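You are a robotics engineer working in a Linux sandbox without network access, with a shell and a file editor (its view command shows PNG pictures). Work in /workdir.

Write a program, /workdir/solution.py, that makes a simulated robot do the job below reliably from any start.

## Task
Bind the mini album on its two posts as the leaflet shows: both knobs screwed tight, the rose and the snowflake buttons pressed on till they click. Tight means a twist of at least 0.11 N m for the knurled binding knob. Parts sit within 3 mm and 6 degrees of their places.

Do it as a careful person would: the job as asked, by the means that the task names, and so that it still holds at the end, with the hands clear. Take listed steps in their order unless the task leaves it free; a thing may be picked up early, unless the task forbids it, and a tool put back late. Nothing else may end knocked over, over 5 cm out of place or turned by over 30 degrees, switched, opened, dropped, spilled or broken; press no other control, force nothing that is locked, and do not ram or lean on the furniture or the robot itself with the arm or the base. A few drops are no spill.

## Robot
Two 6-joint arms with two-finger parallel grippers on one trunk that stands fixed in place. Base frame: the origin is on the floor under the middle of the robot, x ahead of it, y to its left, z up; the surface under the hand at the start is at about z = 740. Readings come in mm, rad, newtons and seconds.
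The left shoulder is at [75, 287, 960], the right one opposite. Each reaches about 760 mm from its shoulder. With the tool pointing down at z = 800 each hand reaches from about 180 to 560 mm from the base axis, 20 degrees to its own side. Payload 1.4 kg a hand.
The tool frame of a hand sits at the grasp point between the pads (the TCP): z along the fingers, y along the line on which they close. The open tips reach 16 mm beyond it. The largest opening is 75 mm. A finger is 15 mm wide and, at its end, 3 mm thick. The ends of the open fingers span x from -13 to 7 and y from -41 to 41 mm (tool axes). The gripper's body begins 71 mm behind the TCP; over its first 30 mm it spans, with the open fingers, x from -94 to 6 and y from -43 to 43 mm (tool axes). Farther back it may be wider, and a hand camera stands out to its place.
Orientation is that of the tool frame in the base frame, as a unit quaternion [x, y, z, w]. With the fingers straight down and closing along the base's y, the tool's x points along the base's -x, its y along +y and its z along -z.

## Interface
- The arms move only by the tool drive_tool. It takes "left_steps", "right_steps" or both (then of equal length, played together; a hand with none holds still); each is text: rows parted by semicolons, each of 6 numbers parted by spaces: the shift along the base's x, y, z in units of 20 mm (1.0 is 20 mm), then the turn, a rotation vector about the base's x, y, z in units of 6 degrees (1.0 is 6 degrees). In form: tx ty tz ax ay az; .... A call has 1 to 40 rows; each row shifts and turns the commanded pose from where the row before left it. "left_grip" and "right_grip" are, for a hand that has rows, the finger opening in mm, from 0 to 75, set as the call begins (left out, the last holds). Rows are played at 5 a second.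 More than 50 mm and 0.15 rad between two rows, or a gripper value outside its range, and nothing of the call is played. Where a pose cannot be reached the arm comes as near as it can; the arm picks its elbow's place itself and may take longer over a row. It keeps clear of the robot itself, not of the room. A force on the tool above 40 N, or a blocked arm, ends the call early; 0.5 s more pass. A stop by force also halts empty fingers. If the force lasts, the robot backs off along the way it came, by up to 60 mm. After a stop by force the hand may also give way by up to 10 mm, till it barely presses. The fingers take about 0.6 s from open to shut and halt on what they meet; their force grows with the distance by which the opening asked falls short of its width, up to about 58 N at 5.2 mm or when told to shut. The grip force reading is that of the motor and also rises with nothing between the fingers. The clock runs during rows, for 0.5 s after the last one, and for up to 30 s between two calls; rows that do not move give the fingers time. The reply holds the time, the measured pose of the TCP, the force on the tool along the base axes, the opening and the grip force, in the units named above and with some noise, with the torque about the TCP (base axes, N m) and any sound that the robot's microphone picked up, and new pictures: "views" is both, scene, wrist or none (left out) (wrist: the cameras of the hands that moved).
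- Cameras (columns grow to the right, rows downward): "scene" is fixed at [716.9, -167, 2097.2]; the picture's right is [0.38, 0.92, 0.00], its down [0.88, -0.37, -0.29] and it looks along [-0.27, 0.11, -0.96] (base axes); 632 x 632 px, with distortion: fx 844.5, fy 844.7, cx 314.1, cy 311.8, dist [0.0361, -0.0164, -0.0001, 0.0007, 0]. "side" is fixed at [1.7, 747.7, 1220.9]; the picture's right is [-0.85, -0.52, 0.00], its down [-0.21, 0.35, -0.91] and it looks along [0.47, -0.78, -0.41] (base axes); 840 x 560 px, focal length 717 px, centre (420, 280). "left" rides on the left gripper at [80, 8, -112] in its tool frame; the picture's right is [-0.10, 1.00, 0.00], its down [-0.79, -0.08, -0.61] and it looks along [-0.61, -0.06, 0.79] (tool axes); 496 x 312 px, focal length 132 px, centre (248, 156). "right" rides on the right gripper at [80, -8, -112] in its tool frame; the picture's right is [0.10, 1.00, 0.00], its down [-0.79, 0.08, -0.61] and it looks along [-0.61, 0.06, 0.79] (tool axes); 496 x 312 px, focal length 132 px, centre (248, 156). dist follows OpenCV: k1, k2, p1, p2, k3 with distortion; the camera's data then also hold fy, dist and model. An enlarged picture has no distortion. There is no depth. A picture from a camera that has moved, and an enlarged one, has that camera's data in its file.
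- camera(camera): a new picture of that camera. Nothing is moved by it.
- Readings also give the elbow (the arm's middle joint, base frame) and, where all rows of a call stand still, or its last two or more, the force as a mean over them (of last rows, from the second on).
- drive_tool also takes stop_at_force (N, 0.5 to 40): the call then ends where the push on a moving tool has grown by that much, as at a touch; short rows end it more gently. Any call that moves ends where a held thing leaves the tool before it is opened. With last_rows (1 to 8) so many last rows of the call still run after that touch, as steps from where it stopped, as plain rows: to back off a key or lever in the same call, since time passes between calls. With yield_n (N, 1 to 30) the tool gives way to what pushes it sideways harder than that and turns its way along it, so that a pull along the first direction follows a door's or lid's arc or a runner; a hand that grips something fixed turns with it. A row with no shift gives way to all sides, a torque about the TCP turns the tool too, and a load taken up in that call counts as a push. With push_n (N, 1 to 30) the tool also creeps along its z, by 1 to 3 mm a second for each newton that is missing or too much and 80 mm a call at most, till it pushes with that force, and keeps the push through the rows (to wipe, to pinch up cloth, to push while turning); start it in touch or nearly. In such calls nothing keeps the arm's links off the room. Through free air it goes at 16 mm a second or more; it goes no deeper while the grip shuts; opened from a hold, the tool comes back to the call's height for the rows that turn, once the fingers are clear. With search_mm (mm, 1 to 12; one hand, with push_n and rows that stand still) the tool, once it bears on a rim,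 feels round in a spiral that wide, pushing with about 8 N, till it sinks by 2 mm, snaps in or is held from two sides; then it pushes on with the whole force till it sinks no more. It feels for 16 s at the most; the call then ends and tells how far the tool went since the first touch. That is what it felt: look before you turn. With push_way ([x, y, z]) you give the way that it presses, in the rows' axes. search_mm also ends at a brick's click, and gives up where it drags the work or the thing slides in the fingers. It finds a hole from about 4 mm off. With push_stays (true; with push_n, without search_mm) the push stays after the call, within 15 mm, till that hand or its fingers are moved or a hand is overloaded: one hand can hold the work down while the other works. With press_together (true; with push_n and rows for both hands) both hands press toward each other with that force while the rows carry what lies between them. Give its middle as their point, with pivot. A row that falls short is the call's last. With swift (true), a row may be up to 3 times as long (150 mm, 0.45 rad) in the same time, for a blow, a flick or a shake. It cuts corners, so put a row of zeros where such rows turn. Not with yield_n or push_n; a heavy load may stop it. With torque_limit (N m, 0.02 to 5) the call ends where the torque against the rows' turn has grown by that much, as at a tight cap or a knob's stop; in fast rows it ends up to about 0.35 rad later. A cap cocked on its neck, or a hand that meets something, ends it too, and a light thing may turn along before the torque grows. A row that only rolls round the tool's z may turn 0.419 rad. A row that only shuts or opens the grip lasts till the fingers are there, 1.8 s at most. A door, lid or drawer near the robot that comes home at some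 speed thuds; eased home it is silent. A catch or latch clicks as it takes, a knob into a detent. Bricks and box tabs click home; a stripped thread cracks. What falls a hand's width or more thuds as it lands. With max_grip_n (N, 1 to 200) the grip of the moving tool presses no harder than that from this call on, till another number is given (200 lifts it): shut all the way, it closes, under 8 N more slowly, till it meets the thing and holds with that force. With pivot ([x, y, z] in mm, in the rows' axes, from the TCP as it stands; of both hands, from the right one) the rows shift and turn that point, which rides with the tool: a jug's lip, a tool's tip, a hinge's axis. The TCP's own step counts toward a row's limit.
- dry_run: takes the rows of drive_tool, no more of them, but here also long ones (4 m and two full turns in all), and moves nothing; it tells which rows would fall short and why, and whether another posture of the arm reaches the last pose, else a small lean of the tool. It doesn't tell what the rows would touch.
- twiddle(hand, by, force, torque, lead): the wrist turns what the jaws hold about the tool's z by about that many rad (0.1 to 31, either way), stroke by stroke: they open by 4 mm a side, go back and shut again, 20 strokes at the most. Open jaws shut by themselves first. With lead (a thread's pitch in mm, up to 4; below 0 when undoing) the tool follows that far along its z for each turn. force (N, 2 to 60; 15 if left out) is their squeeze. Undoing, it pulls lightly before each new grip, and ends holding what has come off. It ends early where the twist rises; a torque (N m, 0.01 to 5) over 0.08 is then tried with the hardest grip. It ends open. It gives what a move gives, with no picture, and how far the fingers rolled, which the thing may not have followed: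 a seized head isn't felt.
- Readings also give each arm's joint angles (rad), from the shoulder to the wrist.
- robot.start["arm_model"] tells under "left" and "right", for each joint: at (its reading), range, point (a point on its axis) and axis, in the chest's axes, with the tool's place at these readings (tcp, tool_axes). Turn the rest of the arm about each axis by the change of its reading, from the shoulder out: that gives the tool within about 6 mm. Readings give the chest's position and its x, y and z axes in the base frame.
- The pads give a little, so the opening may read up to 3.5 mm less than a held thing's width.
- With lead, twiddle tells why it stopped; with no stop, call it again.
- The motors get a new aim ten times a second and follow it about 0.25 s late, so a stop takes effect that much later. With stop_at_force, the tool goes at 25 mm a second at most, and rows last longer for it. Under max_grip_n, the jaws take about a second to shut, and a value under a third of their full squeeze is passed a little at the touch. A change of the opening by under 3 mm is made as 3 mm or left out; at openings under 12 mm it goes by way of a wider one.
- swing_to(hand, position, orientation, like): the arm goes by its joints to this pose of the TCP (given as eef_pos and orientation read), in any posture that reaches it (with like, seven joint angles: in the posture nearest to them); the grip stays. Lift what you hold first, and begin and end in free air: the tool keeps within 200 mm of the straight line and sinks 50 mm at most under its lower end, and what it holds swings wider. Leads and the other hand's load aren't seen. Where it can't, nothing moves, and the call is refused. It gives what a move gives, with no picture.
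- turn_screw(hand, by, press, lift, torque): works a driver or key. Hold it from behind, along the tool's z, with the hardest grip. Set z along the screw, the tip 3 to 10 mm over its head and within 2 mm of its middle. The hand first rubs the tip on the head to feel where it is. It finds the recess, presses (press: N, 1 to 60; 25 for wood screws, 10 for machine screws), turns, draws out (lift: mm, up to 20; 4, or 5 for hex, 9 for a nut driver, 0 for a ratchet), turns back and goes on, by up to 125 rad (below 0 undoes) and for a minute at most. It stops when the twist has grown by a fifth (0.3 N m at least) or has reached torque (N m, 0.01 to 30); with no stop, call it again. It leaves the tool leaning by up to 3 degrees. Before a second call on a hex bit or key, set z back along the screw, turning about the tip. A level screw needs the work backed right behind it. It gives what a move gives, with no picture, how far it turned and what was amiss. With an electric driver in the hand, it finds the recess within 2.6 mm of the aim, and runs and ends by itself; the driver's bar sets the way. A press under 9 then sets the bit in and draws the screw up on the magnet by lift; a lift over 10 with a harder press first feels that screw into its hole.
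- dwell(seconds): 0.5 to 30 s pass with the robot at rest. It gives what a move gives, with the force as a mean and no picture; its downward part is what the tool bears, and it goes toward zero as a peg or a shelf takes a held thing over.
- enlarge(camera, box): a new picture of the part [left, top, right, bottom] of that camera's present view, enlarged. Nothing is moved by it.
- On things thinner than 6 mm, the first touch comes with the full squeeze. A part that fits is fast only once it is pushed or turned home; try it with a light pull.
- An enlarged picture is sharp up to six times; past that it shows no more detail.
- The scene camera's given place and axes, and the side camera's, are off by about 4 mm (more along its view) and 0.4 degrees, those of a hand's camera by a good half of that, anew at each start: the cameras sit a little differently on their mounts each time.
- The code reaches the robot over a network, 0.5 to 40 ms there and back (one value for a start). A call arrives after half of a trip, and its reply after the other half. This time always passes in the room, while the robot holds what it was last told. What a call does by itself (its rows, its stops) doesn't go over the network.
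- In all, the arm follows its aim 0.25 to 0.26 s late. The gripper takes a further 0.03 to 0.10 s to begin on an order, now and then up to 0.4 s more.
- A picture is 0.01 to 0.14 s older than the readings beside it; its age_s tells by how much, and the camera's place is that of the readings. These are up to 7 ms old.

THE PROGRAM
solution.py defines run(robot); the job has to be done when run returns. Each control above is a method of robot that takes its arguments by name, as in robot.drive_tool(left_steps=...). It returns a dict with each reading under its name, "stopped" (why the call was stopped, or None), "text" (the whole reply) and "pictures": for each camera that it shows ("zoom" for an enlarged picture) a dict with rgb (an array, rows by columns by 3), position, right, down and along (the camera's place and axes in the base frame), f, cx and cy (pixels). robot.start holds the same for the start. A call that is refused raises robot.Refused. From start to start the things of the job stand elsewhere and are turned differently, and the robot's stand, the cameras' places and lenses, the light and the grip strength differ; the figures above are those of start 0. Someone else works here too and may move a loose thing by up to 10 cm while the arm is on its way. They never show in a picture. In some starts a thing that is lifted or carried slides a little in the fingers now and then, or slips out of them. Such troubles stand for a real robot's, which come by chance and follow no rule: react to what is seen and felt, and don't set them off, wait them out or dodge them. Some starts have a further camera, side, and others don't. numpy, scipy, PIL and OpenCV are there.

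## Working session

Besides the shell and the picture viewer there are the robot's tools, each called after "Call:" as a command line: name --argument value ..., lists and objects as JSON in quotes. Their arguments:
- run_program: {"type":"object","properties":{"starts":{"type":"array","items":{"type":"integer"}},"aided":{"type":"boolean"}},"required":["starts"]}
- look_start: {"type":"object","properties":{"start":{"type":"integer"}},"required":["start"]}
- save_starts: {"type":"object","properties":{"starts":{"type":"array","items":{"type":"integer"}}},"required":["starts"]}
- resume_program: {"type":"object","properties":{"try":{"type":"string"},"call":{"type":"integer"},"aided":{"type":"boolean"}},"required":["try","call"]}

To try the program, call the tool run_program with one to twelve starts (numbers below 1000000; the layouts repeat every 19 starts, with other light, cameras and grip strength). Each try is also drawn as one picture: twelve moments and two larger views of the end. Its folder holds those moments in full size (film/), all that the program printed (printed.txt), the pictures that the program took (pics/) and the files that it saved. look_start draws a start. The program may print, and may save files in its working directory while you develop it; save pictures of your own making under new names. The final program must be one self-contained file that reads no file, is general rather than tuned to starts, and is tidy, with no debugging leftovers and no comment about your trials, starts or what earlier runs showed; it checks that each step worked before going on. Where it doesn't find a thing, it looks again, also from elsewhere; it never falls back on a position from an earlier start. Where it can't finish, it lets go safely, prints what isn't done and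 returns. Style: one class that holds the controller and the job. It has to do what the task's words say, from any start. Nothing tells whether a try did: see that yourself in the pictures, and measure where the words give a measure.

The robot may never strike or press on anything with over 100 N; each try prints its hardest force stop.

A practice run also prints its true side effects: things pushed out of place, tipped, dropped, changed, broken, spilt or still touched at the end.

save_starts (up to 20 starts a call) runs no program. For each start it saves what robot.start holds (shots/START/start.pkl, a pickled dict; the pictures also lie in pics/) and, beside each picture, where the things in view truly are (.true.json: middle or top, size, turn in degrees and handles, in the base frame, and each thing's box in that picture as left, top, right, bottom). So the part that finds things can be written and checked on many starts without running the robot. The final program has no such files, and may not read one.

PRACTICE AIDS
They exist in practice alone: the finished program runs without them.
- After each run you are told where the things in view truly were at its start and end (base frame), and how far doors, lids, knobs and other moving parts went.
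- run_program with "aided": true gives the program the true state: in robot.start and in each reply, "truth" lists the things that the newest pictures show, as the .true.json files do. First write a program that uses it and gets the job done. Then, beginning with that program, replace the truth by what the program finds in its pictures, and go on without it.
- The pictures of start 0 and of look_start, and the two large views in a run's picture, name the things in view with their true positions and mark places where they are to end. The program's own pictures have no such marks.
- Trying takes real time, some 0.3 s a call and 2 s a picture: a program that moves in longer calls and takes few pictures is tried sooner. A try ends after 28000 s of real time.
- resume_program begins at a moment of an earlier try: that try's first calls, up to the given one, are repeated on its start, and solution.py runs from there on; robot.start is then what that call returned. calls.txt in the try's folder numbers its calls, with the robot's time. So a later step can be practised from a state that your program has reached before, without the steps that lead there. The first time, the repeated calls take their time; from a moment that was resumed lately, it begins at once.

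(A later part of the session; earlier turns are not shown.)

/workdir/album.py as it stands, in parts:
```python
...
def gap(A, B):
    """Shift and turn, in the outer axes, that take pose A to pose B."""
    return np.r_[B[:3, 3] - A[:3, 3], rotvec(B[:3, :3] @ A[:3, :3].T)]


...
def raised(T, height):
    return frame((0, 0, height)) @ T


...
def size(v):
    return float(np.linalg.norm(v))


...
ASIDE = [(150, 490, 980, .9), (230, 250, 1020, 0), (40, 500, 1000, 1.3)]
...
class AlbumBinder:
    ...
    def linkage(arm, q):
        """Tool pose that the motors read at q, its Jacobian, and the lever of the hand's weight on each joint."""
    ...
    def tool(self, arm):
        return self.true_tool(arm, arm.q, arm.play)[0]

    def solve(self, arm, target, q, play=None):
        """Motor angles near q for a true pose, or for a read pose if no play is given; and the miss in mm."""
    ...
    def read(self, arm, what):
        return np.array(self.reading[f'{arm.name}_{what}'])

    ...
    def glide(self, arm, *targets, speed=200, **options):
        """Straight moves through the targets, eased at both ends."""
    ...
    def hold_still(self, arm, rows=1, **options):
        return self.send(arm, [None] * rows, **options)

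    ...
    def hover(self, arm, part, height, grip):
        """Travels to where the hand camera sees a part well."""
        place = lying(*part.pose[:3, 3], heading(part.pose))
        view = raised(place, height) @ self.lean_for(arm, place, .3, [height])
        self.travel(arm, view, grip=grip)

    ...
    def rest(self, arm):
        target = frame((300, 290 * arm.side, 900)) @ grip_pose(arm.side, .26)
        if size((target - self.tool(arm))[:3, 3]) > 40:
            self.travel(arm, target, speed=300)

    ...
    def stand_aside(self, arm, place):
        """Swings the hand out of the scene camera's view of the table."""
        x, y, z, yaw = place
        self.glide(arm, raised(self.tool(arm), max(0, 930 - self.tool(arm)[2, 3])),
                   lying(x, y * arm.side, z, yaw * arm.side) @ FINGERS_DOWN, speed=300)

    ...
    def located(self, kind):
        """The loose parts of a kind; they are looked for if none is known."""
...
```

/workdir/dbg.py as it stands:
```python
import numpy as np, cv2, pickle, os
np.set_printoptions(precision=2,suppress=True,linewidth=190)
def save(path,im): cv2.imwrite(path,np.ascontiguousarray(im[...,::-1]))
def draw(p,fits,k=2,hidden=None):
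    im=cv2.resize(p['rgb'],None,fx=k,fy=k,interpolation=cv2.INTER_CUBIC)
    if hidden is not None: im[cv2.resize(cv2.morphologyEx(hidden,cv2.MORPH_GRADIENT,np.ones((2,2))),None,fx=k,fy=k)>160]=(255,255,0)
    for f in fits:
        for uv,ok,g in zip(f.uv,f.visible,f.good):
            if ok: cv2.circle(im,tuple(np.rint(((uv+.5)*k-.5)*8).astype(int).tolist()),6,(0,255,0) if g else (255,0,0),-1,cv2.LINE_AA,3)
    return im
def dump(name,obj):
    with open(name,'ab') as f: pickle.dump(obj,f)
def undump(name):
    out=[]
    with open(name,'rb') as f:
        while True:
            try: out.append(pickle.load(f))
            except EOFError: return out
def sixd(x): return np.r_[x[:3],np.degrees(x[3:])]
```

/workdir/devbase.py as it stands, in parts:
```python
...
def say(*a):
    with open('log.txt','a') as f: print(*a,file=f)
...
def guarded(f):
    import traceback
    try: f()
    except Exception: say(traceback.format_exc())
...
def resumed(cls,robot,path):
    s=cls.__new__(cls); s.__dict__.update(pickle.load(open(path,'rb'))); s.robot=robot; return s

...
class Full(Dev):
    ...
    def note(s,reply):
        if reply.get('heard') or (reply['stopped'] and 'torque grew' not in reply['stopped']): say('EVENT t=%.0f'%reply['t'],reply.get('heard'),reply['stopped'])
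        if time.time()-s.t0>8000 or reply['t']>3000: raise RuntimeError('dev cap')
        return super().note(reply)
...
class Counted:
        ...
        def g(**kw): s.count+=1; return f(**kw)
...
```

View /workdir/tmp/m.png

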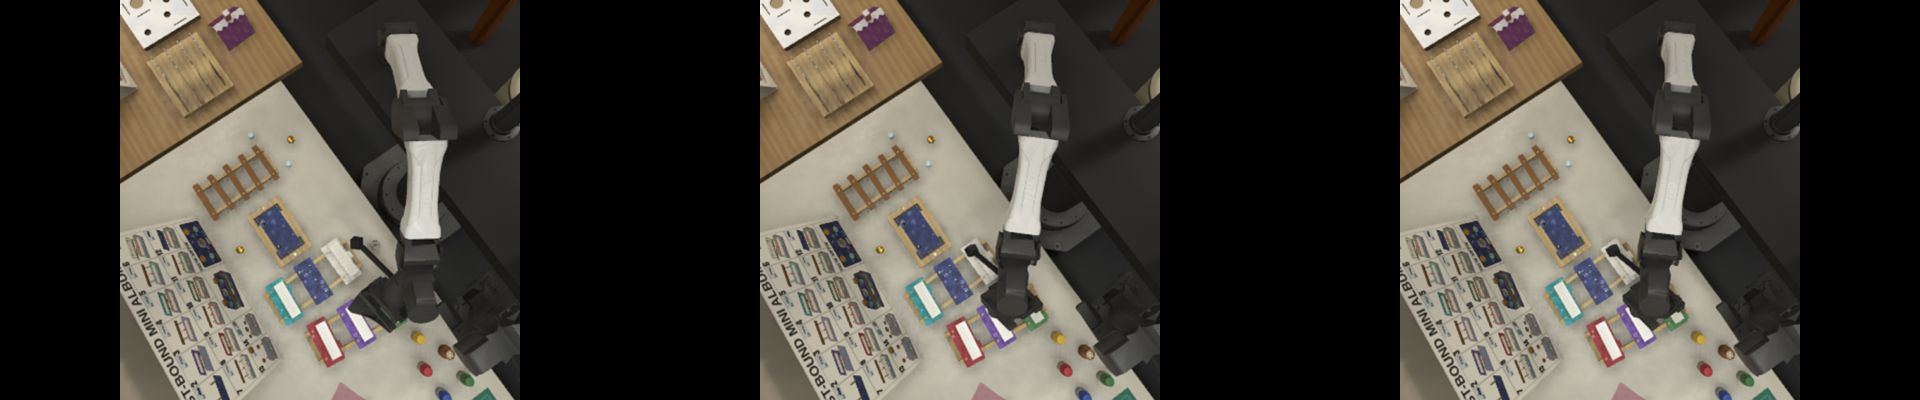

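```bash
cd /workdir; cat > tmp/i39.py <<'E'
import sys; sys.path.insert(0,'/workdir')
from devbase import *
np.set_printoptions(precision=3,suppress=True,linewidth=200)
for st in sys.argv[1:]:
  L=list(undump(f'runs/028_start{st}/log.pkl'))
  s=resumed(AlbumBinder,None,f'runs/028_start{st}/state00.pkl')
  for e in L[:16]:
    a=e['arm']; qc=s.solve(a,a.command,a.q)[0]
    print(e['n'],e['tag'],a.name,'q',a.q.round(2),'cmd-read',sixd(gap(s.linkage(a,a.q)[0],a.command)),'lag',(a.lag[:,0]*1e3).round(),(a.lag[:,2]*1e3).round())
E
python tmp/i39.py 39 38
```

```text
2 fingers right q [ 0.31  0.84  1.16  1.03  1.24 -1.24] cmd-read [ 0.012  2.473 -4.338  0.175  0.503  0.798] lag [ 0. -4. -0. -2.  1.  0.] [ 0. -3.  0.  0. -0. -0.]
3 jig right q [ 0.31  0.84  1.16  1.03  1.24 -1.24] cmd-read [ 0.012  2.473 -4.338  0.175  0.503  0.798] lag [ 0. -4. -0. -2.  1.  0.] [ 0. -3.  0.  0. -0. -0.]
4 jig right q [ 0.42  0.97  0.98  1.2   1.57 -0.95] cmd-read [-0.597  0.596 -4.021 -0.492  0.331 -0.214] lag [-0. -4. -0. -4. -1. -0.] [ 0. -3.  0. -0. -0. -0.]
5 jig right q [ 0.23  1.11  0.75  1.31  1.04 -1.66] cmd-read [-0.169 -0.858 -4.743  0.559  0.882  0.176] lag [-1. -4. -1. -2. -2. -1.] [ 0. -5.  1.  0.  0. -0.]
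6 jig right q [ 0.43  1.04  0.82  1.2   1.41 -1.3 ] cmd-read [-3.447 -0.665 -9.168 -1.072  1.211 -0.394] lag [-0. -4. -1. -2. -1.  0.] [ 0. -5.  1.  0.  0. -0.]
7 jig right q [ 0.34  0.83  1.09  0.95  1.23 -0.89] cmd-read [ 2.392 -0.473  8.308  0.91  -0.524 -0.752] lag [-1. -4. -2.  2. -1.  0.] [ 0. -5.  2. -1.  0. -0.]
8 fingers left q [ 0.73  1.07  0.81  0.84  1.48 -0.87] cmd-read [-1.51  -3.763 -5.742  0.127  0.354 -0.934] lag [ 1.  2. -2. -3.  1. -1.] [ 0. -2.  1.  0. -0.  0.]
9 jig left q [ 0.73  1.07  0.81  0.84  1.48 -0.87] cmd-read [-1.51  -3.763 -5.742  0.127  0.354 -0.934] lag [ 1.  2. -2. -3.  1. -1.] [ 0. -2.  1.  0. -0.  0.]
10 jig left q [ 0.94  1.23  0.72  0.85  2.3  -0.49] cmd-read [-1.394 -0.15  -5.61   0.821 -0.309  0.508] lag [ 0.  3. -3.  0.  5.  1.] [ 0. -4.  2.  0.  1.  0.]
11 jig left q [ 0.6   1.15  0.74  0.83  1.16 -1.18] cmd-read [-0.197  1.353 -5.464 -0.074  0.471 -0.309] lag [ 1.  2. -2. -3.  3.  1.] [ 0. -3.  1.  0.  1. -0.]
12 jig left q [ 0.83  1.15  0.8   0.67  1.79 -0.92] cmd-read [-1.121 -0.735 -4.091  0.658  0.005  0.356] lag [ 1.  2. -3. -3.  3.  0.] [ 0. -3.  2.  0.  1.  0.]
13 jig left q [ 0.82  1.09  0.76  0.7   1.83 -0.58] cmd-read [ 5.759  0.931 16.222 -1.234 -1.399  1.143] lag [ 1.  1. -3. -3.  2.  1.] [ 0. -2.  2.  1.  1. -0.]
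14 purple right q [ 0.99  1.08  0.96  0.43  2.02 -0.84] cmd-read [  9.643  28.741 -58.303  -4.348  -2.739   0.08 ] lag [-0. -1. -2.  1. -0.  1.] [ 0. -4.  2. -1. -0. -0.]
15 purple right q [ 0.84  0.98  1.07  0.37  1.42 -0.76] cmd-read [ 10.666  30.138 -56.562  -2.559  -3.015  -0.156] lag [-0. -1. -2.  1. -0.  1.] [ 0. -4.  2. -1. -0. -0.]
16 purple right q [ 0.98  1.07  0.91  0.4   1.99 -0.86] cmd-read [  3.866  27.847 -63.542  -4.639  -2.776  -0.114] lag [-0. -1. -2.  1. -0.  1.] [ 0. -4.  2. -1. -0. -0.]
17 purple right q [ 0.84  0.98  1.08  0.37  1.42 -0.76] cmd-read [ 13.556  30.411 -55.553  -2.248  -3.163  -0.301] lag [-0. -1. -2.  1. -0.  1.] [ 0. -4.  2. -1. -0. -0.]
2 fingers right q [ 0.45  0.74  1.35  0.9   1.26 -1.11] cmd-read [-1.459  3.855 -3.414  0.284  0.45   0.564] lag [-0. -5.  2. -2. -0.  2.] [ 0. -0. -1.  0.  0. -0.]
3 jig right q [ 0.45  0.74  1.35  0.9   1.26 -1.11] cmd-read [-1.459  3.855 -3.414  0.284  0.45   0.564] lag [-0. -5.  2. -2. -0.  2.] [ 0. -0. -1.  0.  0. -0.]
4 jig right q [ 0.55  0.92  1.08  1.21  1.56 -0.78] cmd-read [-1.438  1.375 -3.006 -0.765  0.106 -0.256] lag [ 0. -5.  2. -3.  1.  3.] [ 0. -1. -1.  0.  0. -0.]
5 jig right q [ 0.35  0.95  1.05  1.15  1.05 -1.48] cmd-read [-0.031 -1.402 -2.692  0.546  0.637  0.1  ] lag [-0. -5.  2. -3. -1.  2.] [ 0. -2. -1.  0.  0.  0.]
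6 jig right q [ 0.54  1.02  0.87  1.24  1.4  -1.13] cmd-read [-0.983  1.178 -3.529 -0.953  0.317 -0.296] lag [-0. -5.  1. -2.  0.  2.] [ 0. -3. -1.  0.  0.  0.]
7 jig right q [ 0.46  0.75  1.24  0.89  1.26 -0.71] cmd-read [ 1.942 -0.256  7.17   0.669 -0.536 -0.465] lag [ 0. -5. -0.  1.  1.  1.] [ 0. -3.  0. -1.  0.  0.]
8 fingers left q [ 0.64  1.    0.91  1.03  1.29 -0.91] cmd-read [-2.263 -3.904 -3.88  -0.103  0.428 -0.921] lag [ 1.  6. -1. -4.  0. -2.] [ 0. -0.  0.  0. -0. -0.]
9 jig left q [ 0.64  1.    0.91  1.03  1.29 -0.91] cmd-read [-2.263 -3.904 -3.88  -0.103  0.428 -0.921] lag [ 1.  6. -1. -4.  0. -2.] [ 0. -0.  0.  0. -0. -0.]
10 jig left q [ 0.8   1.13  0.72  1.23  1.78 -0.65] cmd-read [-2.234  0.336 -4.981  0.731 -0.031 -0.036] lag [ 1.  6.  1. -6.  1. -2.] [ 0.  2. -0.  0.  0. -0.]
11 jig left q [ 0.55  1.08  0.82  1.06  1.07 -1.37] cmd-read [ 0.433  1.08  -4.018 -0.244  0.63   0.056] lag [ 1.  6.  1. -6.  0. -1.] [ 0.  3. -0.  0.  0. -0.]
12 jig left q [ 0.76  1.11  0.74  1.04  1.57 -1.05] cmd-read [-1.825 -0.815 -3.31   0.393 -0.037  0.21 ] lag [ 0.  6.  2. -7. -0. -0.] [ 0.  4. -1.  0.  0. -0.]
13 jig left q [ 0.68  1.01  0.79  1.    1.39 -0.65] cmd-read [ 2.709 -0.142  9.487 -1.077 -0.574  0.641] lag [ 0.  6.  1. -5.  0.  0.] [ 0.  5. -0. -0.  0. -0.]
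14 purple left q [ 0.08  0.51  1.83  0.83  1.24 -1.5 ] cmd-read [-3.154 -1.974 -5.062 -0.185  0.794  0.033] lag [-0.  6. -3. -1.  0. -0.] [ 0.  5.  1.  1.  0. -0.]
15 purple left q [-0.03  0.48  2.09  0.47  1.04 -1.59] cmd-read [-0.997  0.638 -0.17  -0.733 -0.45  -0.041] lag [-1.  6. -1. -1. -1. -1.] [ 0.  5.  1.  1.  1. -0.]
16 held left q [-0.04  0.49  2.05  0.5   1.03 -1.6 ] cmd-read [ 2.991  0.28   7.131 -0.392 -1.083 -0.117] lag [-1.  4.  1. -2. -1. -1.] [ 0.  5.  1.  1.  1. -0.]
17 held left q [ 0.63  1.03  0.95  0.81  1.19 -1.03] cmd-read [-1.589 -0.179 -6.501  0.698  0.492  0.17 ] lag [-1.  4.  1. -0. -1. -1.] [ 0.  4.  2.  0.  1. -0.]
```

```bash
cd /workdir; cut -c1-170 runs/028_start40/log.txt | grep -v "aim miss" | head -120 | sed -n 1,100p
```

```text
SURVEY jig [474.99  53.26 752.     0.     0.     0.  ] button[ 436 -224    0  740] button[ 614 -176    0  740] cover[389 221   6 740] green[401 366   3 744] knob[328  80 
[4] fingers right 0.98 60 [ 0.32 -1.37 -1.78 -0.01  0.    0.01]
[5] jig right 0.86 149 [12.55  8.95  0.63  3.45  3.89 -0.48]
[6] jig right 0.00 0 [0. 0. 0. 0. 0. 0.]
[7] jig right 0.00 0 [0. 0. 0. 0. 0. 0.]
[8] jig right 0.00 0 [0. 0. 0. 0. 0. 0.]
[9] jig right 0.00 0 [0. 0. 0. 0. 0. 0.]
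[10] jig right 0.00 0 [0. 0. 0. 0. 0. 0.]
[11] jig right 0.00 0 [0. 0. 0. 0. 0. 0.]
[12] jig right 1.00 0 [ 55.91 -62.8  -45.5   -4.65  -0.13   3.6 ]
[13] jig right 1.00 0 [ 49.53 -69.36 -36.45  -4.83  -0.17   0.7 ]
[14] jig right 0.84 138 [ 6.02  1.    5.22 -0.12  0.16 -0.16]
[15] jig right 0.00 0 [0. 0. 0. 0. 0. 0.]
[16] jig right 0.00 0 [0. 0. 0. 0. 0. 0.]
[17] jig right 0.72 125 [-5.32 -9.43  2.18 -0.86 -0.13 -0.64]
[18] jig right 0.80 140 [1.29 2.04 1.33 0.04 0.21 0.15]
[19] jig right 0.82 145 [ 0.72 -0.68  0.28  0.16  0.12 -0.04]
[20] fingers left 0.91 68 [ 3.54  1.6  -4.25 -0.    0.    0.  ]
[21] jig left 0.94 129 [ 14.39 -12.69   0.77   2.25  -1.68  -3.  ]
[22] jig left 0.94 162 [ 1.1   0.42  1.8   0.12  0.4  -0.17]
[23] jig left 0.94 166 [-0.37  0.5  -1.16 -0.1  -0.24  0.01]
[24] jig left 0.93 160 [ 0.56 -0.97  0.67 -0.13  0.3  -0.03]
[25] jig left 0.90 159 [ 1.46 -0.59  0.16 -0.09  0.    0.19]
===== purple t=153 wall=409 cpu=92 calls=75 16:06
   plan leans=[25.  0.] cost=0.39 bends=[1.35 1.16] relay=0
[26] purple left 0.93 151 [-4.42  5.17 -0.92  0.83  0.    0.04]
[27] purple left 0.97 132 [ 0.96  0.27  0.74  0.14 -0.14  0.01]
   down miss=[-1.4   0.94 -0.93 -0.04  0.16 -0.17]
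   shut miss=[-0.97  0.98 -0.96  0.01  0.11 -0.1 ] w=-1.0
[28] held left 0.92 108 [ 0.03 -0.21 -0.11  0.22  0.17 -0.02]
[29] held left 0.93 109 [ 0.03 -0.01 -0.04  0.   -0.2   0.06]
[30] jig left 0.89 77 [ 0.13 -0.66 -0.12  0.16  0.65 -0.4 ]
   dip miss=[ 0.56 -0.16  0.   -0.25 -0.07  0.01] at=[-1.37  1.  ] z=-5.32
   deeper offset=[ -0.9    0.57 -13.47] z=-13.47
   deeper offset=[  1.21  -0.67 -15.4 ] z=-15.4
   deeper offset=[  0.59  -0.14 -37.11] z=-37.11
   tamp offset=[-2.36 -0.9  33.5 ]
   tamped z=0.09
seated
===== spacer t=208 wall=462 cpu=95 calls=103 16:06
   plan leans=[25. 16.] cost=4.58 bends=[1.27 1.09] relay=0
[31] spacer right 0.99 119 [ 3.77 -3.96  0.2  -0.06 -0.8  -0.51]
[32] spacer right 0.00 0 [-6.3  -8.48  0.    0.   -0.   -6.88]
[33] spacer right 0.00 0 [-6.3  -8.48  0.   -0.   -0.   -6.88]
   lost t=231.7
SURVEY jig [474.99  53.26 752.     0.     0.     0.  ] button[ 436 -224    0  740] button[ 614 -176    0  740] cover[389 221   6 740] green[401 366   3 744] knob[328  80 
   plan leans=[25. 16.] cost=4.6 bends=[1.26 1.08] relay=0
[36] spacer right 0.90 92 [14.77 12.41 -0.7   0.07 -0.18  0.13]
[37] spacer right 0.91 92 [-3.76 -2.6  -0.35  0.01 -0.24 -0.09]
   down miss=[-114.37 -127.      5.51   11.61   15.86  -25.62]
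   shut miss=[-114.37 -127.      5.51   11.61   15.86  -25.62] w=13.72
EVENT t=338 thud None
   plan leans=[25. 16.] cost=4.6 bends=[1.16 1.08] relay=0
[38] spacer right 0.99 62 [-12.74 -13.28   3.01   0.29  -0.62  -0.82]
[39] spacer right 0.98 45 [ 0.05  6.4  -0.84  0.12 -0.21  0.68]
   down miss=[-113.39 -127.9     7.42   11.79   15.61  -25.6 ]
   shut miss=[-113.39 -127.9     7.42   11.79   15.61  -25.6 ] w=13.72
EVENT t=392 thud, thud, thud, thud None
   plan leans=[25. 16.] cost=4.66 bends=[1.28 1.08] relay=0
[40] spacer right 0.97 51 [-4.34 -8.29  0.06  0.16 -0.46 -1.71]
[41] spacer right 0.97 46 [ 1.1   4.89 -0.95  0.17 -0.03  0.68]
   down miss=[-112.46 -127.08    8.3    11.8    15.44  -25.66]
   shut miss=[-112.46 -127.08    8.3    11.8    15.44  -25.66] w=13.72
   plan leans=[25. 16.] cost=4.67 bends=[1.31 1.08] relay=0
[42] spacer right 0.99 49 [-0.43 -4.53 -0.7   0.26 -0.48 -0.58]
[43] spacer right 0.96 45 [ 1.24  5.23 -0.63  0.22 -0.24  0.66]
   down miss=[-112.66 -126.42    7.93   11.8    15.62  -25.57]
   shut miss=[-112.66 -126.42    7.93   11.8    15.62  -25.57] w=13.72
   plan leans=[25. 16.] cost=4.66 bends=[1.31 1.08] relay=0
[44] spacer right 1.00 49 [-1.65 -4.92 -0.75  0.23 -0.48 -0.61]
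[45] spacer right 0.98 48 [ 1.1   4.31 -0.88  0.18 -0.31  0.56]
   down miss=[-112.68 -126.6     7.56   11.98   15.78  -25.52]
   shut miss=[-112.68 -126.6     7.56   11.98   15.78  -25.52] w=13.72
   plan leans=[25. 16.] cost=4.66 bends=[1.31 1.08] relay=0
[46] spacer right 0.98 48 [-1.46 -4.38 -0.65  0.19 -0.33 -0.63]
[47] spacer right 0.96 47 [ 1.06  3.97 -0.36  0.1  -0.17  0.5 ]
   down miss=[-111.56 -127.7     8.44   11.89   15.37  -25.23]
   shut miss=[-111.56 -127.7     8.44   11.89   15.37  -25.23] w=13.72
   plan leans=[25. 16.] cost=4.66 bends=[1.32 1.08] relay=0
[48] spacer right 0.98 51 [-4.44 -8.97 -0.75  0.17 -0.41 -0.7 ]
[49] spacer right 0.97 43 [ 0.72  4.45 -0.49  0.05 -0.25  0.57]
   down miss=[-113.32 -126.93    9.29   12.22   15.63  -25.56]
   shut miss=[-113.32 -126.93    9.29   12.22   15.63  -25.56] w=13.72
   plan leans=[25. 16.] cost=4.66 bends=[1.35 1.08] relay=0
[50] spacer right 0.98 50 [-4.6  -9.47 -0.59  0.19 -0.4  -1.29]
[51] spacer right 0.96 39 [ 0.51  4.02 -0.26  0.06 -0.42  0.46]
   down miss=[-114.25 -128.13    7.92   12.19   15.51  -25.61]
   shut miss=[-114.25 -128.13    7.92   12.19   15.51  -25.61] w=13.72
   plan leans=[25. 16.] cost=4.65 bends=[1.39 1.08] relay=0
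[52] spacer right 0.99 42 [-1.93 -4.62 -0.08 -0.06 -0.23 -0.65]
[53] spacer right 0.98 50 [ 1.12  3.55 -0.03  0.03 -0.24  0.54]
   down miss=[-112.77 -128.04    7.69   12.14   15.25  -25.27]
   shut miss=[-112.77 -128.04    7.69   12.14   15.25  -25.27] w=13.72
===== END todo ['spacer', 'teal', 'spacer', 'white', 'spacer', 'red', 'spacer', 'green', 'spacer', 'cover', 'knob', 'knob', 'rose', 'button', 'button'] t=770 wall=880 cpu
```

View /workdir/runs/028_start40/film.png

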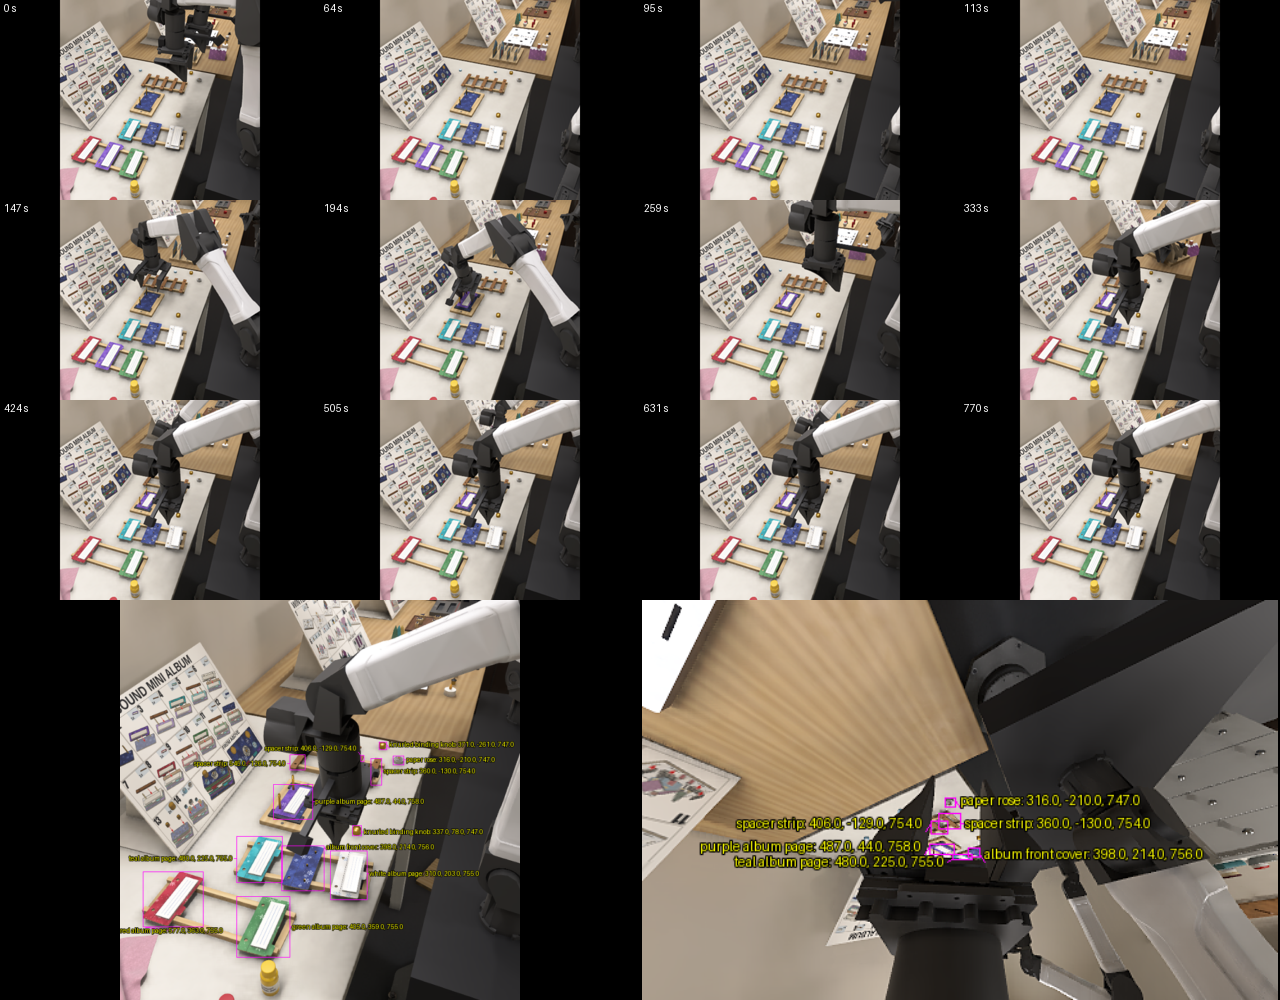

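```bash
cd /workdir; cat > solution.py <<'E'
import sys; sys.path.insert(0,'/workdir')
from devbase import *
cv2.setNumThreads(1)
class X(Full):
    def send(s,arm,commands,grip=None,**o):
        r=super().send(arm,commands,grip,**o)
        say('SEND',arm.name,len(commands),'cmd-read',sixd(gap(s.linkage(arm,arm.q)[0],arm.command)),'q',arm.q.round(2),'want',np.round(commands[-1],2) if commands[-1] is not None else '',list(s.reading.keys()) if s.first else '')
        s.first=False
        say('   TEXT',[l for l in s.reading['text'].split('\n') if not l.startswith(('left_','right_','chest','t:'))])
        return r
def run(robot):
    s=resumed(X,Counted(robot),'/workdir/runs/028_start39/state00.pkl'); s.first=True
    def job():
        a=s.right
        part=s.located('purple')[0]
        s.hover(a,part,55,50)
        s.hold_still(a,1)
        s.rest(a)
        r=s.note(robot.swing_to(hand='right',position=list(s.read(a,'eef_pos')),orientation=list(s.read(a,'orientation'))))
        say('SWING',r['text']); a.command=s.linkage(a,a.q)[0]
        s.glide(a,raised(s.tool(a),20))
        for place in ASIDE:
            say('ASIDE',place)
            for arm in (s.left,s.right): s.stand_aside(arm,place)
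        for arm in (s.left,s.right): s.rest(arm)
    guarded(job)
E
```

```text
(no output)
```

Call:
resume_program --try "028_start39" --call 32

```text
start 39: the program ran to its end; ended at 148 s after 13 calls; force stops 0; side effects: none; picture: runs/029_start39/film.png
truly, at the start (base frame, mm): purple album page middle [504.0, 192.0, 755.0], turned -94.0 degrees; spacer strip middle [465.0, -275.0, 754.0], turned -89.0 degrees; teal album page middle [619.0, 47.0, 755.0], turned -93.0 degrees; spacer strip middle [511.0, -275.0, 754.0], turned -92.0 degrees; white album page middle [447.0, 47.0, 755.0], turned -89.0 degrees; spacer strip middle [557.0, -275.0, 754.0], turned -90.0 degrees; red album page middle [590.0, 183.0, 755.0], turned -97.0 degrees; spacer strip middle [603.0, -275.0, 754.0], turned -88.0 degrees; green album page middle [419.0, 201.0, 755.0], turned -93.0 degrees; spacer strip middle [649.0, -275.0, 754.0], turned -91.0 degrees; album front cover middle [536.0, 47.0, 756.0], turned -92.0 degrees; knurled binding knob middle [645.0, -123.0, 747.0], turned 35.0 degrees; knurled binding knob middle [374.0, -291.0, 747.0], turned -24.0 degrees; paper rose middle [354.0, 64.0, 747.0], turned 139.0 degrees; snowflake button middle [455.0, -363.0, 744.0], turned 87.0 degrees; snowflake button middle [417.0, -240.0, 744.0], turned -58.0 degrees
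truly, at the end (base frame, mm): purple album page middle [504.0, 192.0, 755.0], turned -94.0 degrees; spacer strip middle [465.0, -275.0, 754.0], turned -89.0 degrees; teal album page middle [619.0, 47.0, 755.0], turned -93.0 degrees; spacer strip middle [511.0, -275.0, 754.0], turned -92.0 degrees; white album page middle [447.0, 47.0, 755.0], turned -89.0 degrees; spacer strip middle [557.0, -275.0, 754.0], turned -90.0 degrees; red album page middle [590.0, 183.0, 755.0], turned -97.0 degrees; spacer strip middle [603.0, -275.0, 754.0], turned -88.0 degrees; green album page middle [419.0, 201.0, 755.0], turned -93.0 degrees; spacer strip middle [649.0, -275.0, 754.0], turned -91.0 degrees; album front cover middle [536.0, 47.0, 756.0], turned -92.0 degrees; knurled binding knob middle [645.0, -123.0, 747.0], turned 35.0 degrees; knurled binding knob middle [374.0, -291.0, 747.0], turned -24.0 degrees; paper rose middle [354.0, 64.0, 747.0], turned 139.0 degrees; snowflake button middle [455.0, -363.0, 744.0], turned 87.0 degrees; snowflake button middle [417.0, -240.0, 744.0], turned -58.0 degrees
```

```bash
cd /workdir; cut -c1-700 runs/029_start39/log.txt
```

```text
SEND right 24 cmd-read [  9.67  28.94 -57.76  -4.56  -2.82   0.05] q [ 0.99  1.08  0.97  0.42  2.02 -0.84] want [ 1.02  1.66  0.05  0.78  2.11 -0.87] ['stopped', 'text', 't', 'left_eef_pos', 'left_orientation', 'left_force', 'left_moment', 'left_width', 'left_grasp_force', 'left_joint angles', 'left_elbow', 'right_eef_pos', 'right_orientation', 'right_force', 'right_moment', 'right_width', 'right_grasp_force', 'right_joint angles', 'right_elbow', 'right hand out of reach, approached as far as the arm can', "right joints allow a turn about the tool's z of", 'chest position', 'chest axes', 'pictures']
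   TEXT ['right hand out of reach, approached as far as the arm can: row 18 (row 18: the arm would meet the other arm; short by 3.0 mm and 0.0 rad)', "right joints allow a turn about the tool's z of: [2.967, 0.0]"]
SEND right 1 cmd-read [  9.65  28.83 -57.94  -4.64  -2.83   0.07] q [ 0.99  1.08  0.97  0.42  2.02 -0.84] want  
   TEXT ["right joints allow a turn about the tool's z of: [2.967, 0.0]"]
SEND right 16 cmd-read [  9.71  29.48 -49.92  -2.04  -2.92   2.22] q [-0.11 -0.07  1.9   1.38  1.26 -1.71] want [ 0.03 -0.07  2.1   1.1   1.29 -1.6 ] 
   TEXT ["right joints allow a turn about the tool's z of: [4.014, -0.175]"]
SWING t: 102.3
left_eef_pos: [302.9, 295.4, 910.7]
left_orientation: [0.685, 0.714, -0.117, 0.082]
left_force: [1.3, -0.2, 0.4]
left_moment: [0.03, -0.02, 0.03]
left_width: 75.0
left_grasp_force: 0.0
left_joint angles: [0.002, -0.03, 0.0, 2.112, 1.103, 1.288, -1.534]
left_elbow: [71.9, 299.9, 1224.0]
right_eef_pos: [302.5, -317.4, 972.3]
right_orientation: [0.705, -0.692, -0.122, -0.1]
right_force: [0.1, 0.4, -0.2]
right_moment: [-0.02, 0.01, -0.02]
right_width: 50.0
right_grasp_force: 0.1
right_joint angles: [-0.108, -0.068, 0.0, 1.901, 1.379, 1.262, -1.709]
right_elbow: [62.1, -299.9, 1222.8]
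chest position: [0.2, -0.0, 960.1]
chest axes: [[1.0, 0.0, 0.0], [0.0, 1.0, 0.0], [0.0, 0.0, 1.0]]
SEND right 5 cmd-read [ 0.93  0.45  3.58  0.34 -0.33 -0.11] q [-0.11 -0.07  1.82  1.46  1.26 -1.72] want [-0.12 -0.07  1.81  1.47  1.25 -1.72] 
   TEXT ["right joints allow a turn about the tool's z of: [4.014, -0.175]"]
ASIDE (150, 490, 980, 0.9)
SEND left 19 cmd-read [-1.55  1.83  2.71  0.13  0.35  0.7 ] q [-1.05 -0.02  1.87  1.34  1.56 -0.11] want [-1.05 -0.02  1.86  1.35  1.57 -0.1 ] 
   TEXT ["left joints allow a turn about the tool's z of: [2.094, -2.269]"]
SEND right 19 cmd-read [ 0.9  -3.76  1.72 -0.68  0.25 -0.44] q [-1.07 -0.05  1.87  1.34  1.56 -0.23] want [-1.07 -0.04  1.86  1.34  1.57 -0.22] 
   TEXT ["right joints allow a turn about the tool's z of: [2.443, -1.92]"]
ASIDE (230, 250, 1020, 0)
SEND left 11 cmd-read [ 1.57 -1.33  2.62 -0.04  0.1   0.14] q [ 0.2  -0.13  1.81  1.5   1.53  0.23] want [ 0.2  -0.12  1.79  1.51  1.53  0.23] 
   TEXT ["left joints allow a turn about the tool's z of: [1.745, -1.047]"]
SEND right 11 cmd-read [ 2.   -1.87  1.74 -0.36  0.19 -0.08] q [ 0.25 -0.14  1.78  1.51  1.57  0.19] want [ 0.25 -0.13  1.77  1.52  1.57  0.19] 
   TEXT ["right joints allow a turn about the tool's z of: [1.047, -1.571]"]
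ASIDE (40, 500, 1000, 1.3)
SEND left 12 cmd-read [-0.36  4.21 -0.61  0.83  0.32  0.66] q [-1.55 -0.09  1.84  1.43  1.56 -0.22] want [-1.55 -0.09  1.84  1.42  1.57 -0.2 ] 
   TEXT ["left joints allow a turn about the tool's z of: [1.92, -2.443]"]
SEND right 12 cmd-read [-0.61 -4.27  1.27 -0.22 -0.14 -0.61] q [-1.59 -0.11  1.84  1.42  1.56 -0.35] want [-1.59 -0.09  1.82  1.42  1.56 -0.34] 
   TEXT ["right joints allow a turn about the tool's z of: [2.618, -1.745]"]
SEND left 21 cmd-read [ 3.88 -2.82  0.84 -0.38 -0.61 -0.59] q [ 0.01 -0.02  2.11  1.09  1.28 -1.54] want [ 0.02 -0.02  2.1   1.09  1.28 -1.54] 
   TEXT ["left joints allow a turn about the tool's z of: [0.349, -3.84]"]
SEND right 21 cmd-read [ 5.45  2.35  0.88  0.25 -0.93  0.86] q [ 0.04 -0.05  2.11  1.09  1.29 -1.59] want [ 0.05 -0.04  2.1   1.08  1.29 -1.6 ] 
   TEXT ["right joints allow a turn about the tool's z of: [3.84, -0.349]"]
```

```bash
cd /workdir; cat > tmp/i39.py <<'E'
import sys; sys.path.insert(0,'/workdir')
from devbase import *
np.set_printoptions(precision=1,suppress=True,linewidth=200)
for st in sys.argv[1:]:
  L=list(undump(f'runs/028_start{st}/log.pkl'))
  s=resumed(AlbumBinder,None,f'runs/028_start{st}/state00.pkl')
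  last={}
  for e in L:
    a=e['arm']; g=gap(s.linkage(a,a.q)[0],a.command)
    if size(g[:3])>22 or st=='40' and e['n']<8: print(st,e['n'],e['tag'],a.name,'q',np.array2string(a.q,precision=2),'tool',e['tool'][:3,3],'cmd',a.command[:3,3],'cmd-read',sixd(g))
E
python tmp/i39.py 40 | head -22; python tmp/i39.py 38 41 44 45 46 48 52 55 | head -40; sed -n 1,45p runs/028_start40/calls.txt | tr '\n' ';'
```

```text
40 4 fingers right q [-0.53 -0.54  2.32  1.28  1.45 -0.08] tool [ 164.4 -342.6  952.4] cmd [449.5  24.3 839.2] cmd-read [ 285.1  366.3 -113.     3.8  -18.7  114.2]
40 5 jig right q [-0.53 -0.54  2.32  1.28  1.45 -0.08] tool [ 164.4 -342.6  952.4] cmd [449.5  24.3 839.2] cmd-read [ 285.1  366.3 -113.     3.8  -18.7  114.2]
40 6 jig right q [-1.83  0.3   1.25  1.52  1.65  0.02] tool [ -57.6 -592.2 1048.3] cmd [432.9   3.9 805. ] cmd-read [ 464.8  604.6 -227.9    3.1  -13.6 -178.1]
40 7 jig right q [-1.83  0.3   1.25  1.52  1.65  0.02] tool [ -57.9 -592.1 1048.4] cmd [432.9   3.9 805. ] cmd-read [ 465.1  604.6 -228.     3.1  -13.7 -178. ]
40 8 jig right q [-1.83  0.32  1.26  1.53  1.67 -0.01] tool [ -62.3 -589.7 1043.2] cmd [373.7  -8.5 813.9] cmd-read [ 409.3  589.1 -214.3   34.5    0.3   12.7]
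40 9 jig right q [-1.83  0.32  1.26  1.53  1.67 -0.01] tool [ -62.2 -589.7 1043.1] cmd [373.7  -8.5 813.9] cmd-read [ 409.3  589.  -214.1   34.5    0.3   12.7]
40 10 jig right q [-1.33 -0.27  2.16  1.5   1.64  2.05] tool [  98.5 -449.6  957. ] cmd [467.   41.8 800.7] cmd-read [ 343.   492.1 -152.4   -4.9    0.7  -71.1]
40 11 jig right q [-1.33 -0.27  2.16  1.5   1.64  2.05] tool [  98.4 -449.6  957.2] cmd [467.   41.8 800.7] cmd-read [ 343.   492.2 -152.6   -4.9    0.7  -71.1]
40 12 jig right q [-1.45  0.28  1.63  1.53  1.31 -0.14] tool [  98.1 -523.8  982.5] cmd [469.5  43.8 841.1] cmd-read [ 343.7  570.5 -133.7  -20.3  -44.6  135.7]
40 13 jig right q [-1.45  0.28  1.63  1.53  1.31 -0.14] tool [  98.1 -523.8  982.7] cmd [469.5  43.8 841.1] cmd-read [ 343.6  570.5 -133.8  -20.3  -44.7  135.7]
40 14 jig right q [-0.81  0.03  2.12  1.23  1.21 -0.29] tool [ 189.8 -392.4  925.6] cmd [460.6  12.4 808.6] cmd-read [ 248.7  402.4 -113.7   -5.6  -35.9  114.5]
40 15 jig right q [-1.48  0.36  1.55  1.52  1.35 -0.1 ] tool [  77.1 -552.8  963.1] cmd [435.   -1.9 823.9] cmd-read [ 319.8  549.2 -142.7  -32.1  -14.7  154.6]
40 16 jig right q [-1.48  0.36  1.55  1.52  1.36 -0.1 ] tool [  76.9 -552.8  963.1] cmd [435.   -1.9 823.9] cmd-read [ 320.   549.2 -142.7  -32.   -14.7  154.7]
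40 17 jig right q [-1.22  0.26  2.07  1.34  1.14 -0.14] tool [ 137.6 -425.   905.2] cmd [376.6 -10.2 828.8] cmd-read [204.7 412.7 -85.2  -1.7  36.  -10.6]
40 18 jig right q [-1.4   0.45  1.77  1.52  1.16 -0.43] tool [ 109.5 -488.8  917.1] cmd [468.1  34.8 816.9] cmd-read [ 324.3  523.4 -109.8  -41.   -56.7  143.9]
40 19 jig right q [-1.15  0.29  2.01  1.39  1.09 -0.47] tool [ 150.4 -426.8  907.1] cmd [468.7  35.8 862.3] cmd-read [286.7 460.7 -55.9 -28.5 -50.6 100.3]
40 31 spacer right q [-0.47  0.53  2.14  0.43  0.78  0.58] tool [ 359.8 -308.8  820.9] cmd [ 553.5 -118.6  801.7] cmd-read [173.6 191.5 -19.9 -37.5 -63.6 130.9]
40 32 spacer right q [-0.91  0.35  2.55  0.19  0.85  1.29] tool [ 283.3 -389.5  813. ] cmd [ 551.8 -116.6  773.8] cmd-read [ 242.6  273.2  -39.6   51.5   68.5 -117.9]
40 33 spacer right q [-0.91  0.35  2.55  0.19  0.84  1.29] tool [ 283.2 -389.6  812.9] cmd [ 551.8 -116.6  773.8] cmd-read [ 242.7  273.3  -39.5   51.5   68.6 -118. ]
40 36 spacer right q [-1.37  0.85  1.44  1.53  1.06 -1.1 ] tool [ 128.1 -562.7  831.5] cmd [ 555.1 -120.3  803.5] cmd-read [393.8 441.4 -40.  -40.4 -43.3 103.3]
40 37 spacer right q [-1.39  0.86  1.44  1.53  1.06 -1.1 ] tool [ 124.5 -564.9  830.2] cmd [ 560.9 -101.6  773. ] cmd-read [403.1 462.4 -69.2 -41.8 -56.1  99.5]
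40 38 spacer right q [ 0.07  0.64  1.63  0.79  1.17 -0.98] tool [ 447.2 -233.8  824.4] cmd [ 565.9 -111.8  802.7] cmd-read [107.5 127.9 -16.1  -8.1 -11.   29.7]
38 140 carried right q [ 0.45  0.54  1.92 -0.03  1.56 -0.03] tool [488.5 -87.5 831. ] cmd [473.7 -97.1 803.4] cmd-read [-18.1  -6.2 -19.3  -2.1   4.4  -0.2]
38 141 cover right q [ 0.45  0.54  1.92 -0.03  1.56 -0.03] tool [488.5 -87.5 831. ] cmd [473.7 -97.1 803.4] cmd-read [-18.1  -6.2 -19.3  -2.1   4.4  -0.2]
45 256 knob left q [ 0.76  0.94  1.4   0.24  1.56 -0.02] tool [441.3 -68.6 756.3] cmd [442.3 -72.7 743.3] cmd-read [-10.6   1.2 -19.6   1.3   1.9  -0.1]
45 257 knob left q [ 0.76  0.93  1.41  0.24  1.56 -0.02] tool [439.6 -66.5 756.3] cmd [441.8 -71.4 742.3] cmd-read [ -9.1   0.6 -20.4   1.2   1.6  -0.1]
55 125 knob left q [ 1.08  0.86  1.15  0.8   1.58 -0.06] tool [ 306.2 -137.1  836. ] cmd [ 291.2 -151.3  797.8] cmd-read [ -8.8  -7.5 -44.9   1.1   0.6   1.5]
55 126 knob left q [ 1.08  0.86  1.16  0.77  1.58 -0.11] tool [ 311.2 -138.   833.8] cmd [ 287.8 -168.2  691.2] cmd-read [ -17.8  -23.7 -149.3    0.5    1.     3.7]
55 127 knob left q [ 1.09  0.86  1.12  0.84  1.59 -0.04] tool [ 302.7 -135.7  841.5] cmd [ 293.1 -150.2  797.8] cmd-read [ -3.4  -8.1 -50.2   0.1  -0.1   0.7]
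55 128 knob left q [ 1.08  0.88  1.07  0.89  1.59 -0.06] tool [ 303.6 -136.4  843.3] cmd [ 294.2 -168.4  679.4] cmd-read [  -5.7  -26.7 -170.7   -1.9   -0.7    1.6]
55 129 knob left q [ 1.09  0.86  1.11  0.87  1.59 -0.04] tool [ 300.1 -133.8  844.1] cmd [ 291.4 -151.8  797.8] cmd-read [ -2.6 -11.7 -52.9  -0.7  -0.4   0.7]
55 130 knob left q [ 1.09  0.89  1.02  0.99  1.59 -0.07] tool [ 297.8 -126.4  851.2] cmd [ 302.9 -180.2  680.2] cmd-read [   9.1  -48.6 -177.8   -5.    -2.     2.2]
55 131 knob left q [ 1.1   0.84  1.12  0.81  1.6  -0.02] tool [ 303.2 -146.2  852. ] cmd [ 290.7 -151.8  797.7] cmd-read [ -6.4   0.6 -61.1   2.3   2.1  -0.2]
55 132 knob left q [ 1.1   0.84  1.15  0.77  1.6  -0.02] tool [ 303.4 -148.6  845.9] cmd [ 290.6 -152.2  772.6] cmd-read [ -6.4   2.9 -80.1   2.9   2.6  -0.2]
55 133 knob left q [ 1.1   0.94  0.26  1.41  1.59 -0.03] tool [ 308.3 -161.3 1024.4] cmd [ 297.  -148.8  797.7] cmd-read [  -6.2   15.2 -232.9   10.8    6.2    1.1]
55 134 knob left q [ 1.1   0.93  0.28  1.4   1.59 -0.03] tool [ 308.4 -161.5 1024.3] cmd [ 297.  -148.8  797.7] cmd-read [  -6.2   15.3 -232.9   10.8    6.2    1.1]
55 136 knob left q [ 1.1   0.91  0.32  1.38  1.59 -0.03] tool [ 307.8 -161.5 1026.2] cmd [ 291.2 -151.3  797.8] cmd-read [ -11.4   12.7 -234.7   11.4    5.7    0.4]
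55 137 knob left q [ 1.1   0.91  0.32  1.37  1.59 -0.03] tool [ 307.7 -161.5 1026.2] cmd [ 291.2 -151.3  797.8] cmd-read [ -11.3   12.7 -234.6   11.3    5.7    0.4]
55 138 knob left q [ 1.1   0.72  1.4   0.54  1.59 -0.03] tool [ 300.6 -142.5  843.1] cmd [ 300.7 -145.5  473.1] cmd-read [   4.5    3.  -376.6    7.8    5.     0.4]
55 139 knob left q [ 1.1   0.77  1.06  0.86  1.58 -0.02] tool [ 305.7 -157.5  903.3] cmd [ 298.7 -147.3  797.7] cmd-read [  -1.6   15.5 -112.4    7.2    3.4    1.2]
55 143 knob left q [-0.49 -0.48  2.33  1.24  1.5  -0.04] tool [178.5 349.1 941.9] cmd [ 279.  -238.8  798.6] cmd-read [ 110.5 -585.4 -144.    -4.8  -28.5  -92.9]
55 144 knob left q [-0.49 -0.48  2.33  1.24  1.5  -0.03] tool [178.4 349.1 941.9] cmd [ 279.  -238.8  798.6] cmd-read [ 110.6 -585.3 -143.9   -4.8  -28.6  -92.9]
1 3.5 s drive_tool;2 6.8 s drive_tool;3 7.0 s enlarge;4 7.1 s enlarge;5 7.1 s enlarge;6 7.2 s enlarge;7 7.3 s enlarge;8 7.3 s enlarge;9 40.1 s drive_tool;10 42.9 s drive_tool;11 43.1 s enlarge;12 43.1 s enlarge;13 43.2 s enlarge;14 43.3 s enlarge;15 43.4 s enlarge;16 43.5 s enlarge;17 59.3 s drive_tool;18 63.6 s drive_tool;19 63.8 s enlarge;20 63.9 s enlarge;21 64.0 s enlarge;22 64.1 s enlarge;23 64.2 s enlarge;24 64.3 s enlarge;25 73.9 s drive_tool;26 73.9 s enlarge;27 74.2 s enlarge;28 78.2 s drive_tool;29 78.2 s enlarge;30 80.1 s dwell;31 80.2 s enlarge;32 83.8 s drive_tool;33 84.5 s drive_tool;34 84.5 s enlarge;35 86.4 s dwell;36 86.4 s enlarge;37 89.9 s drive_tool;38 94.7 s drive_tool;39 94.8 s enlarge;40 96.6 s dwell;41 96.6 s enlarge;42 99.9 s drive_tool;43 103.2 s drive_tool;44 103.3 s enlarge;45 105.1 s dwell;
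```

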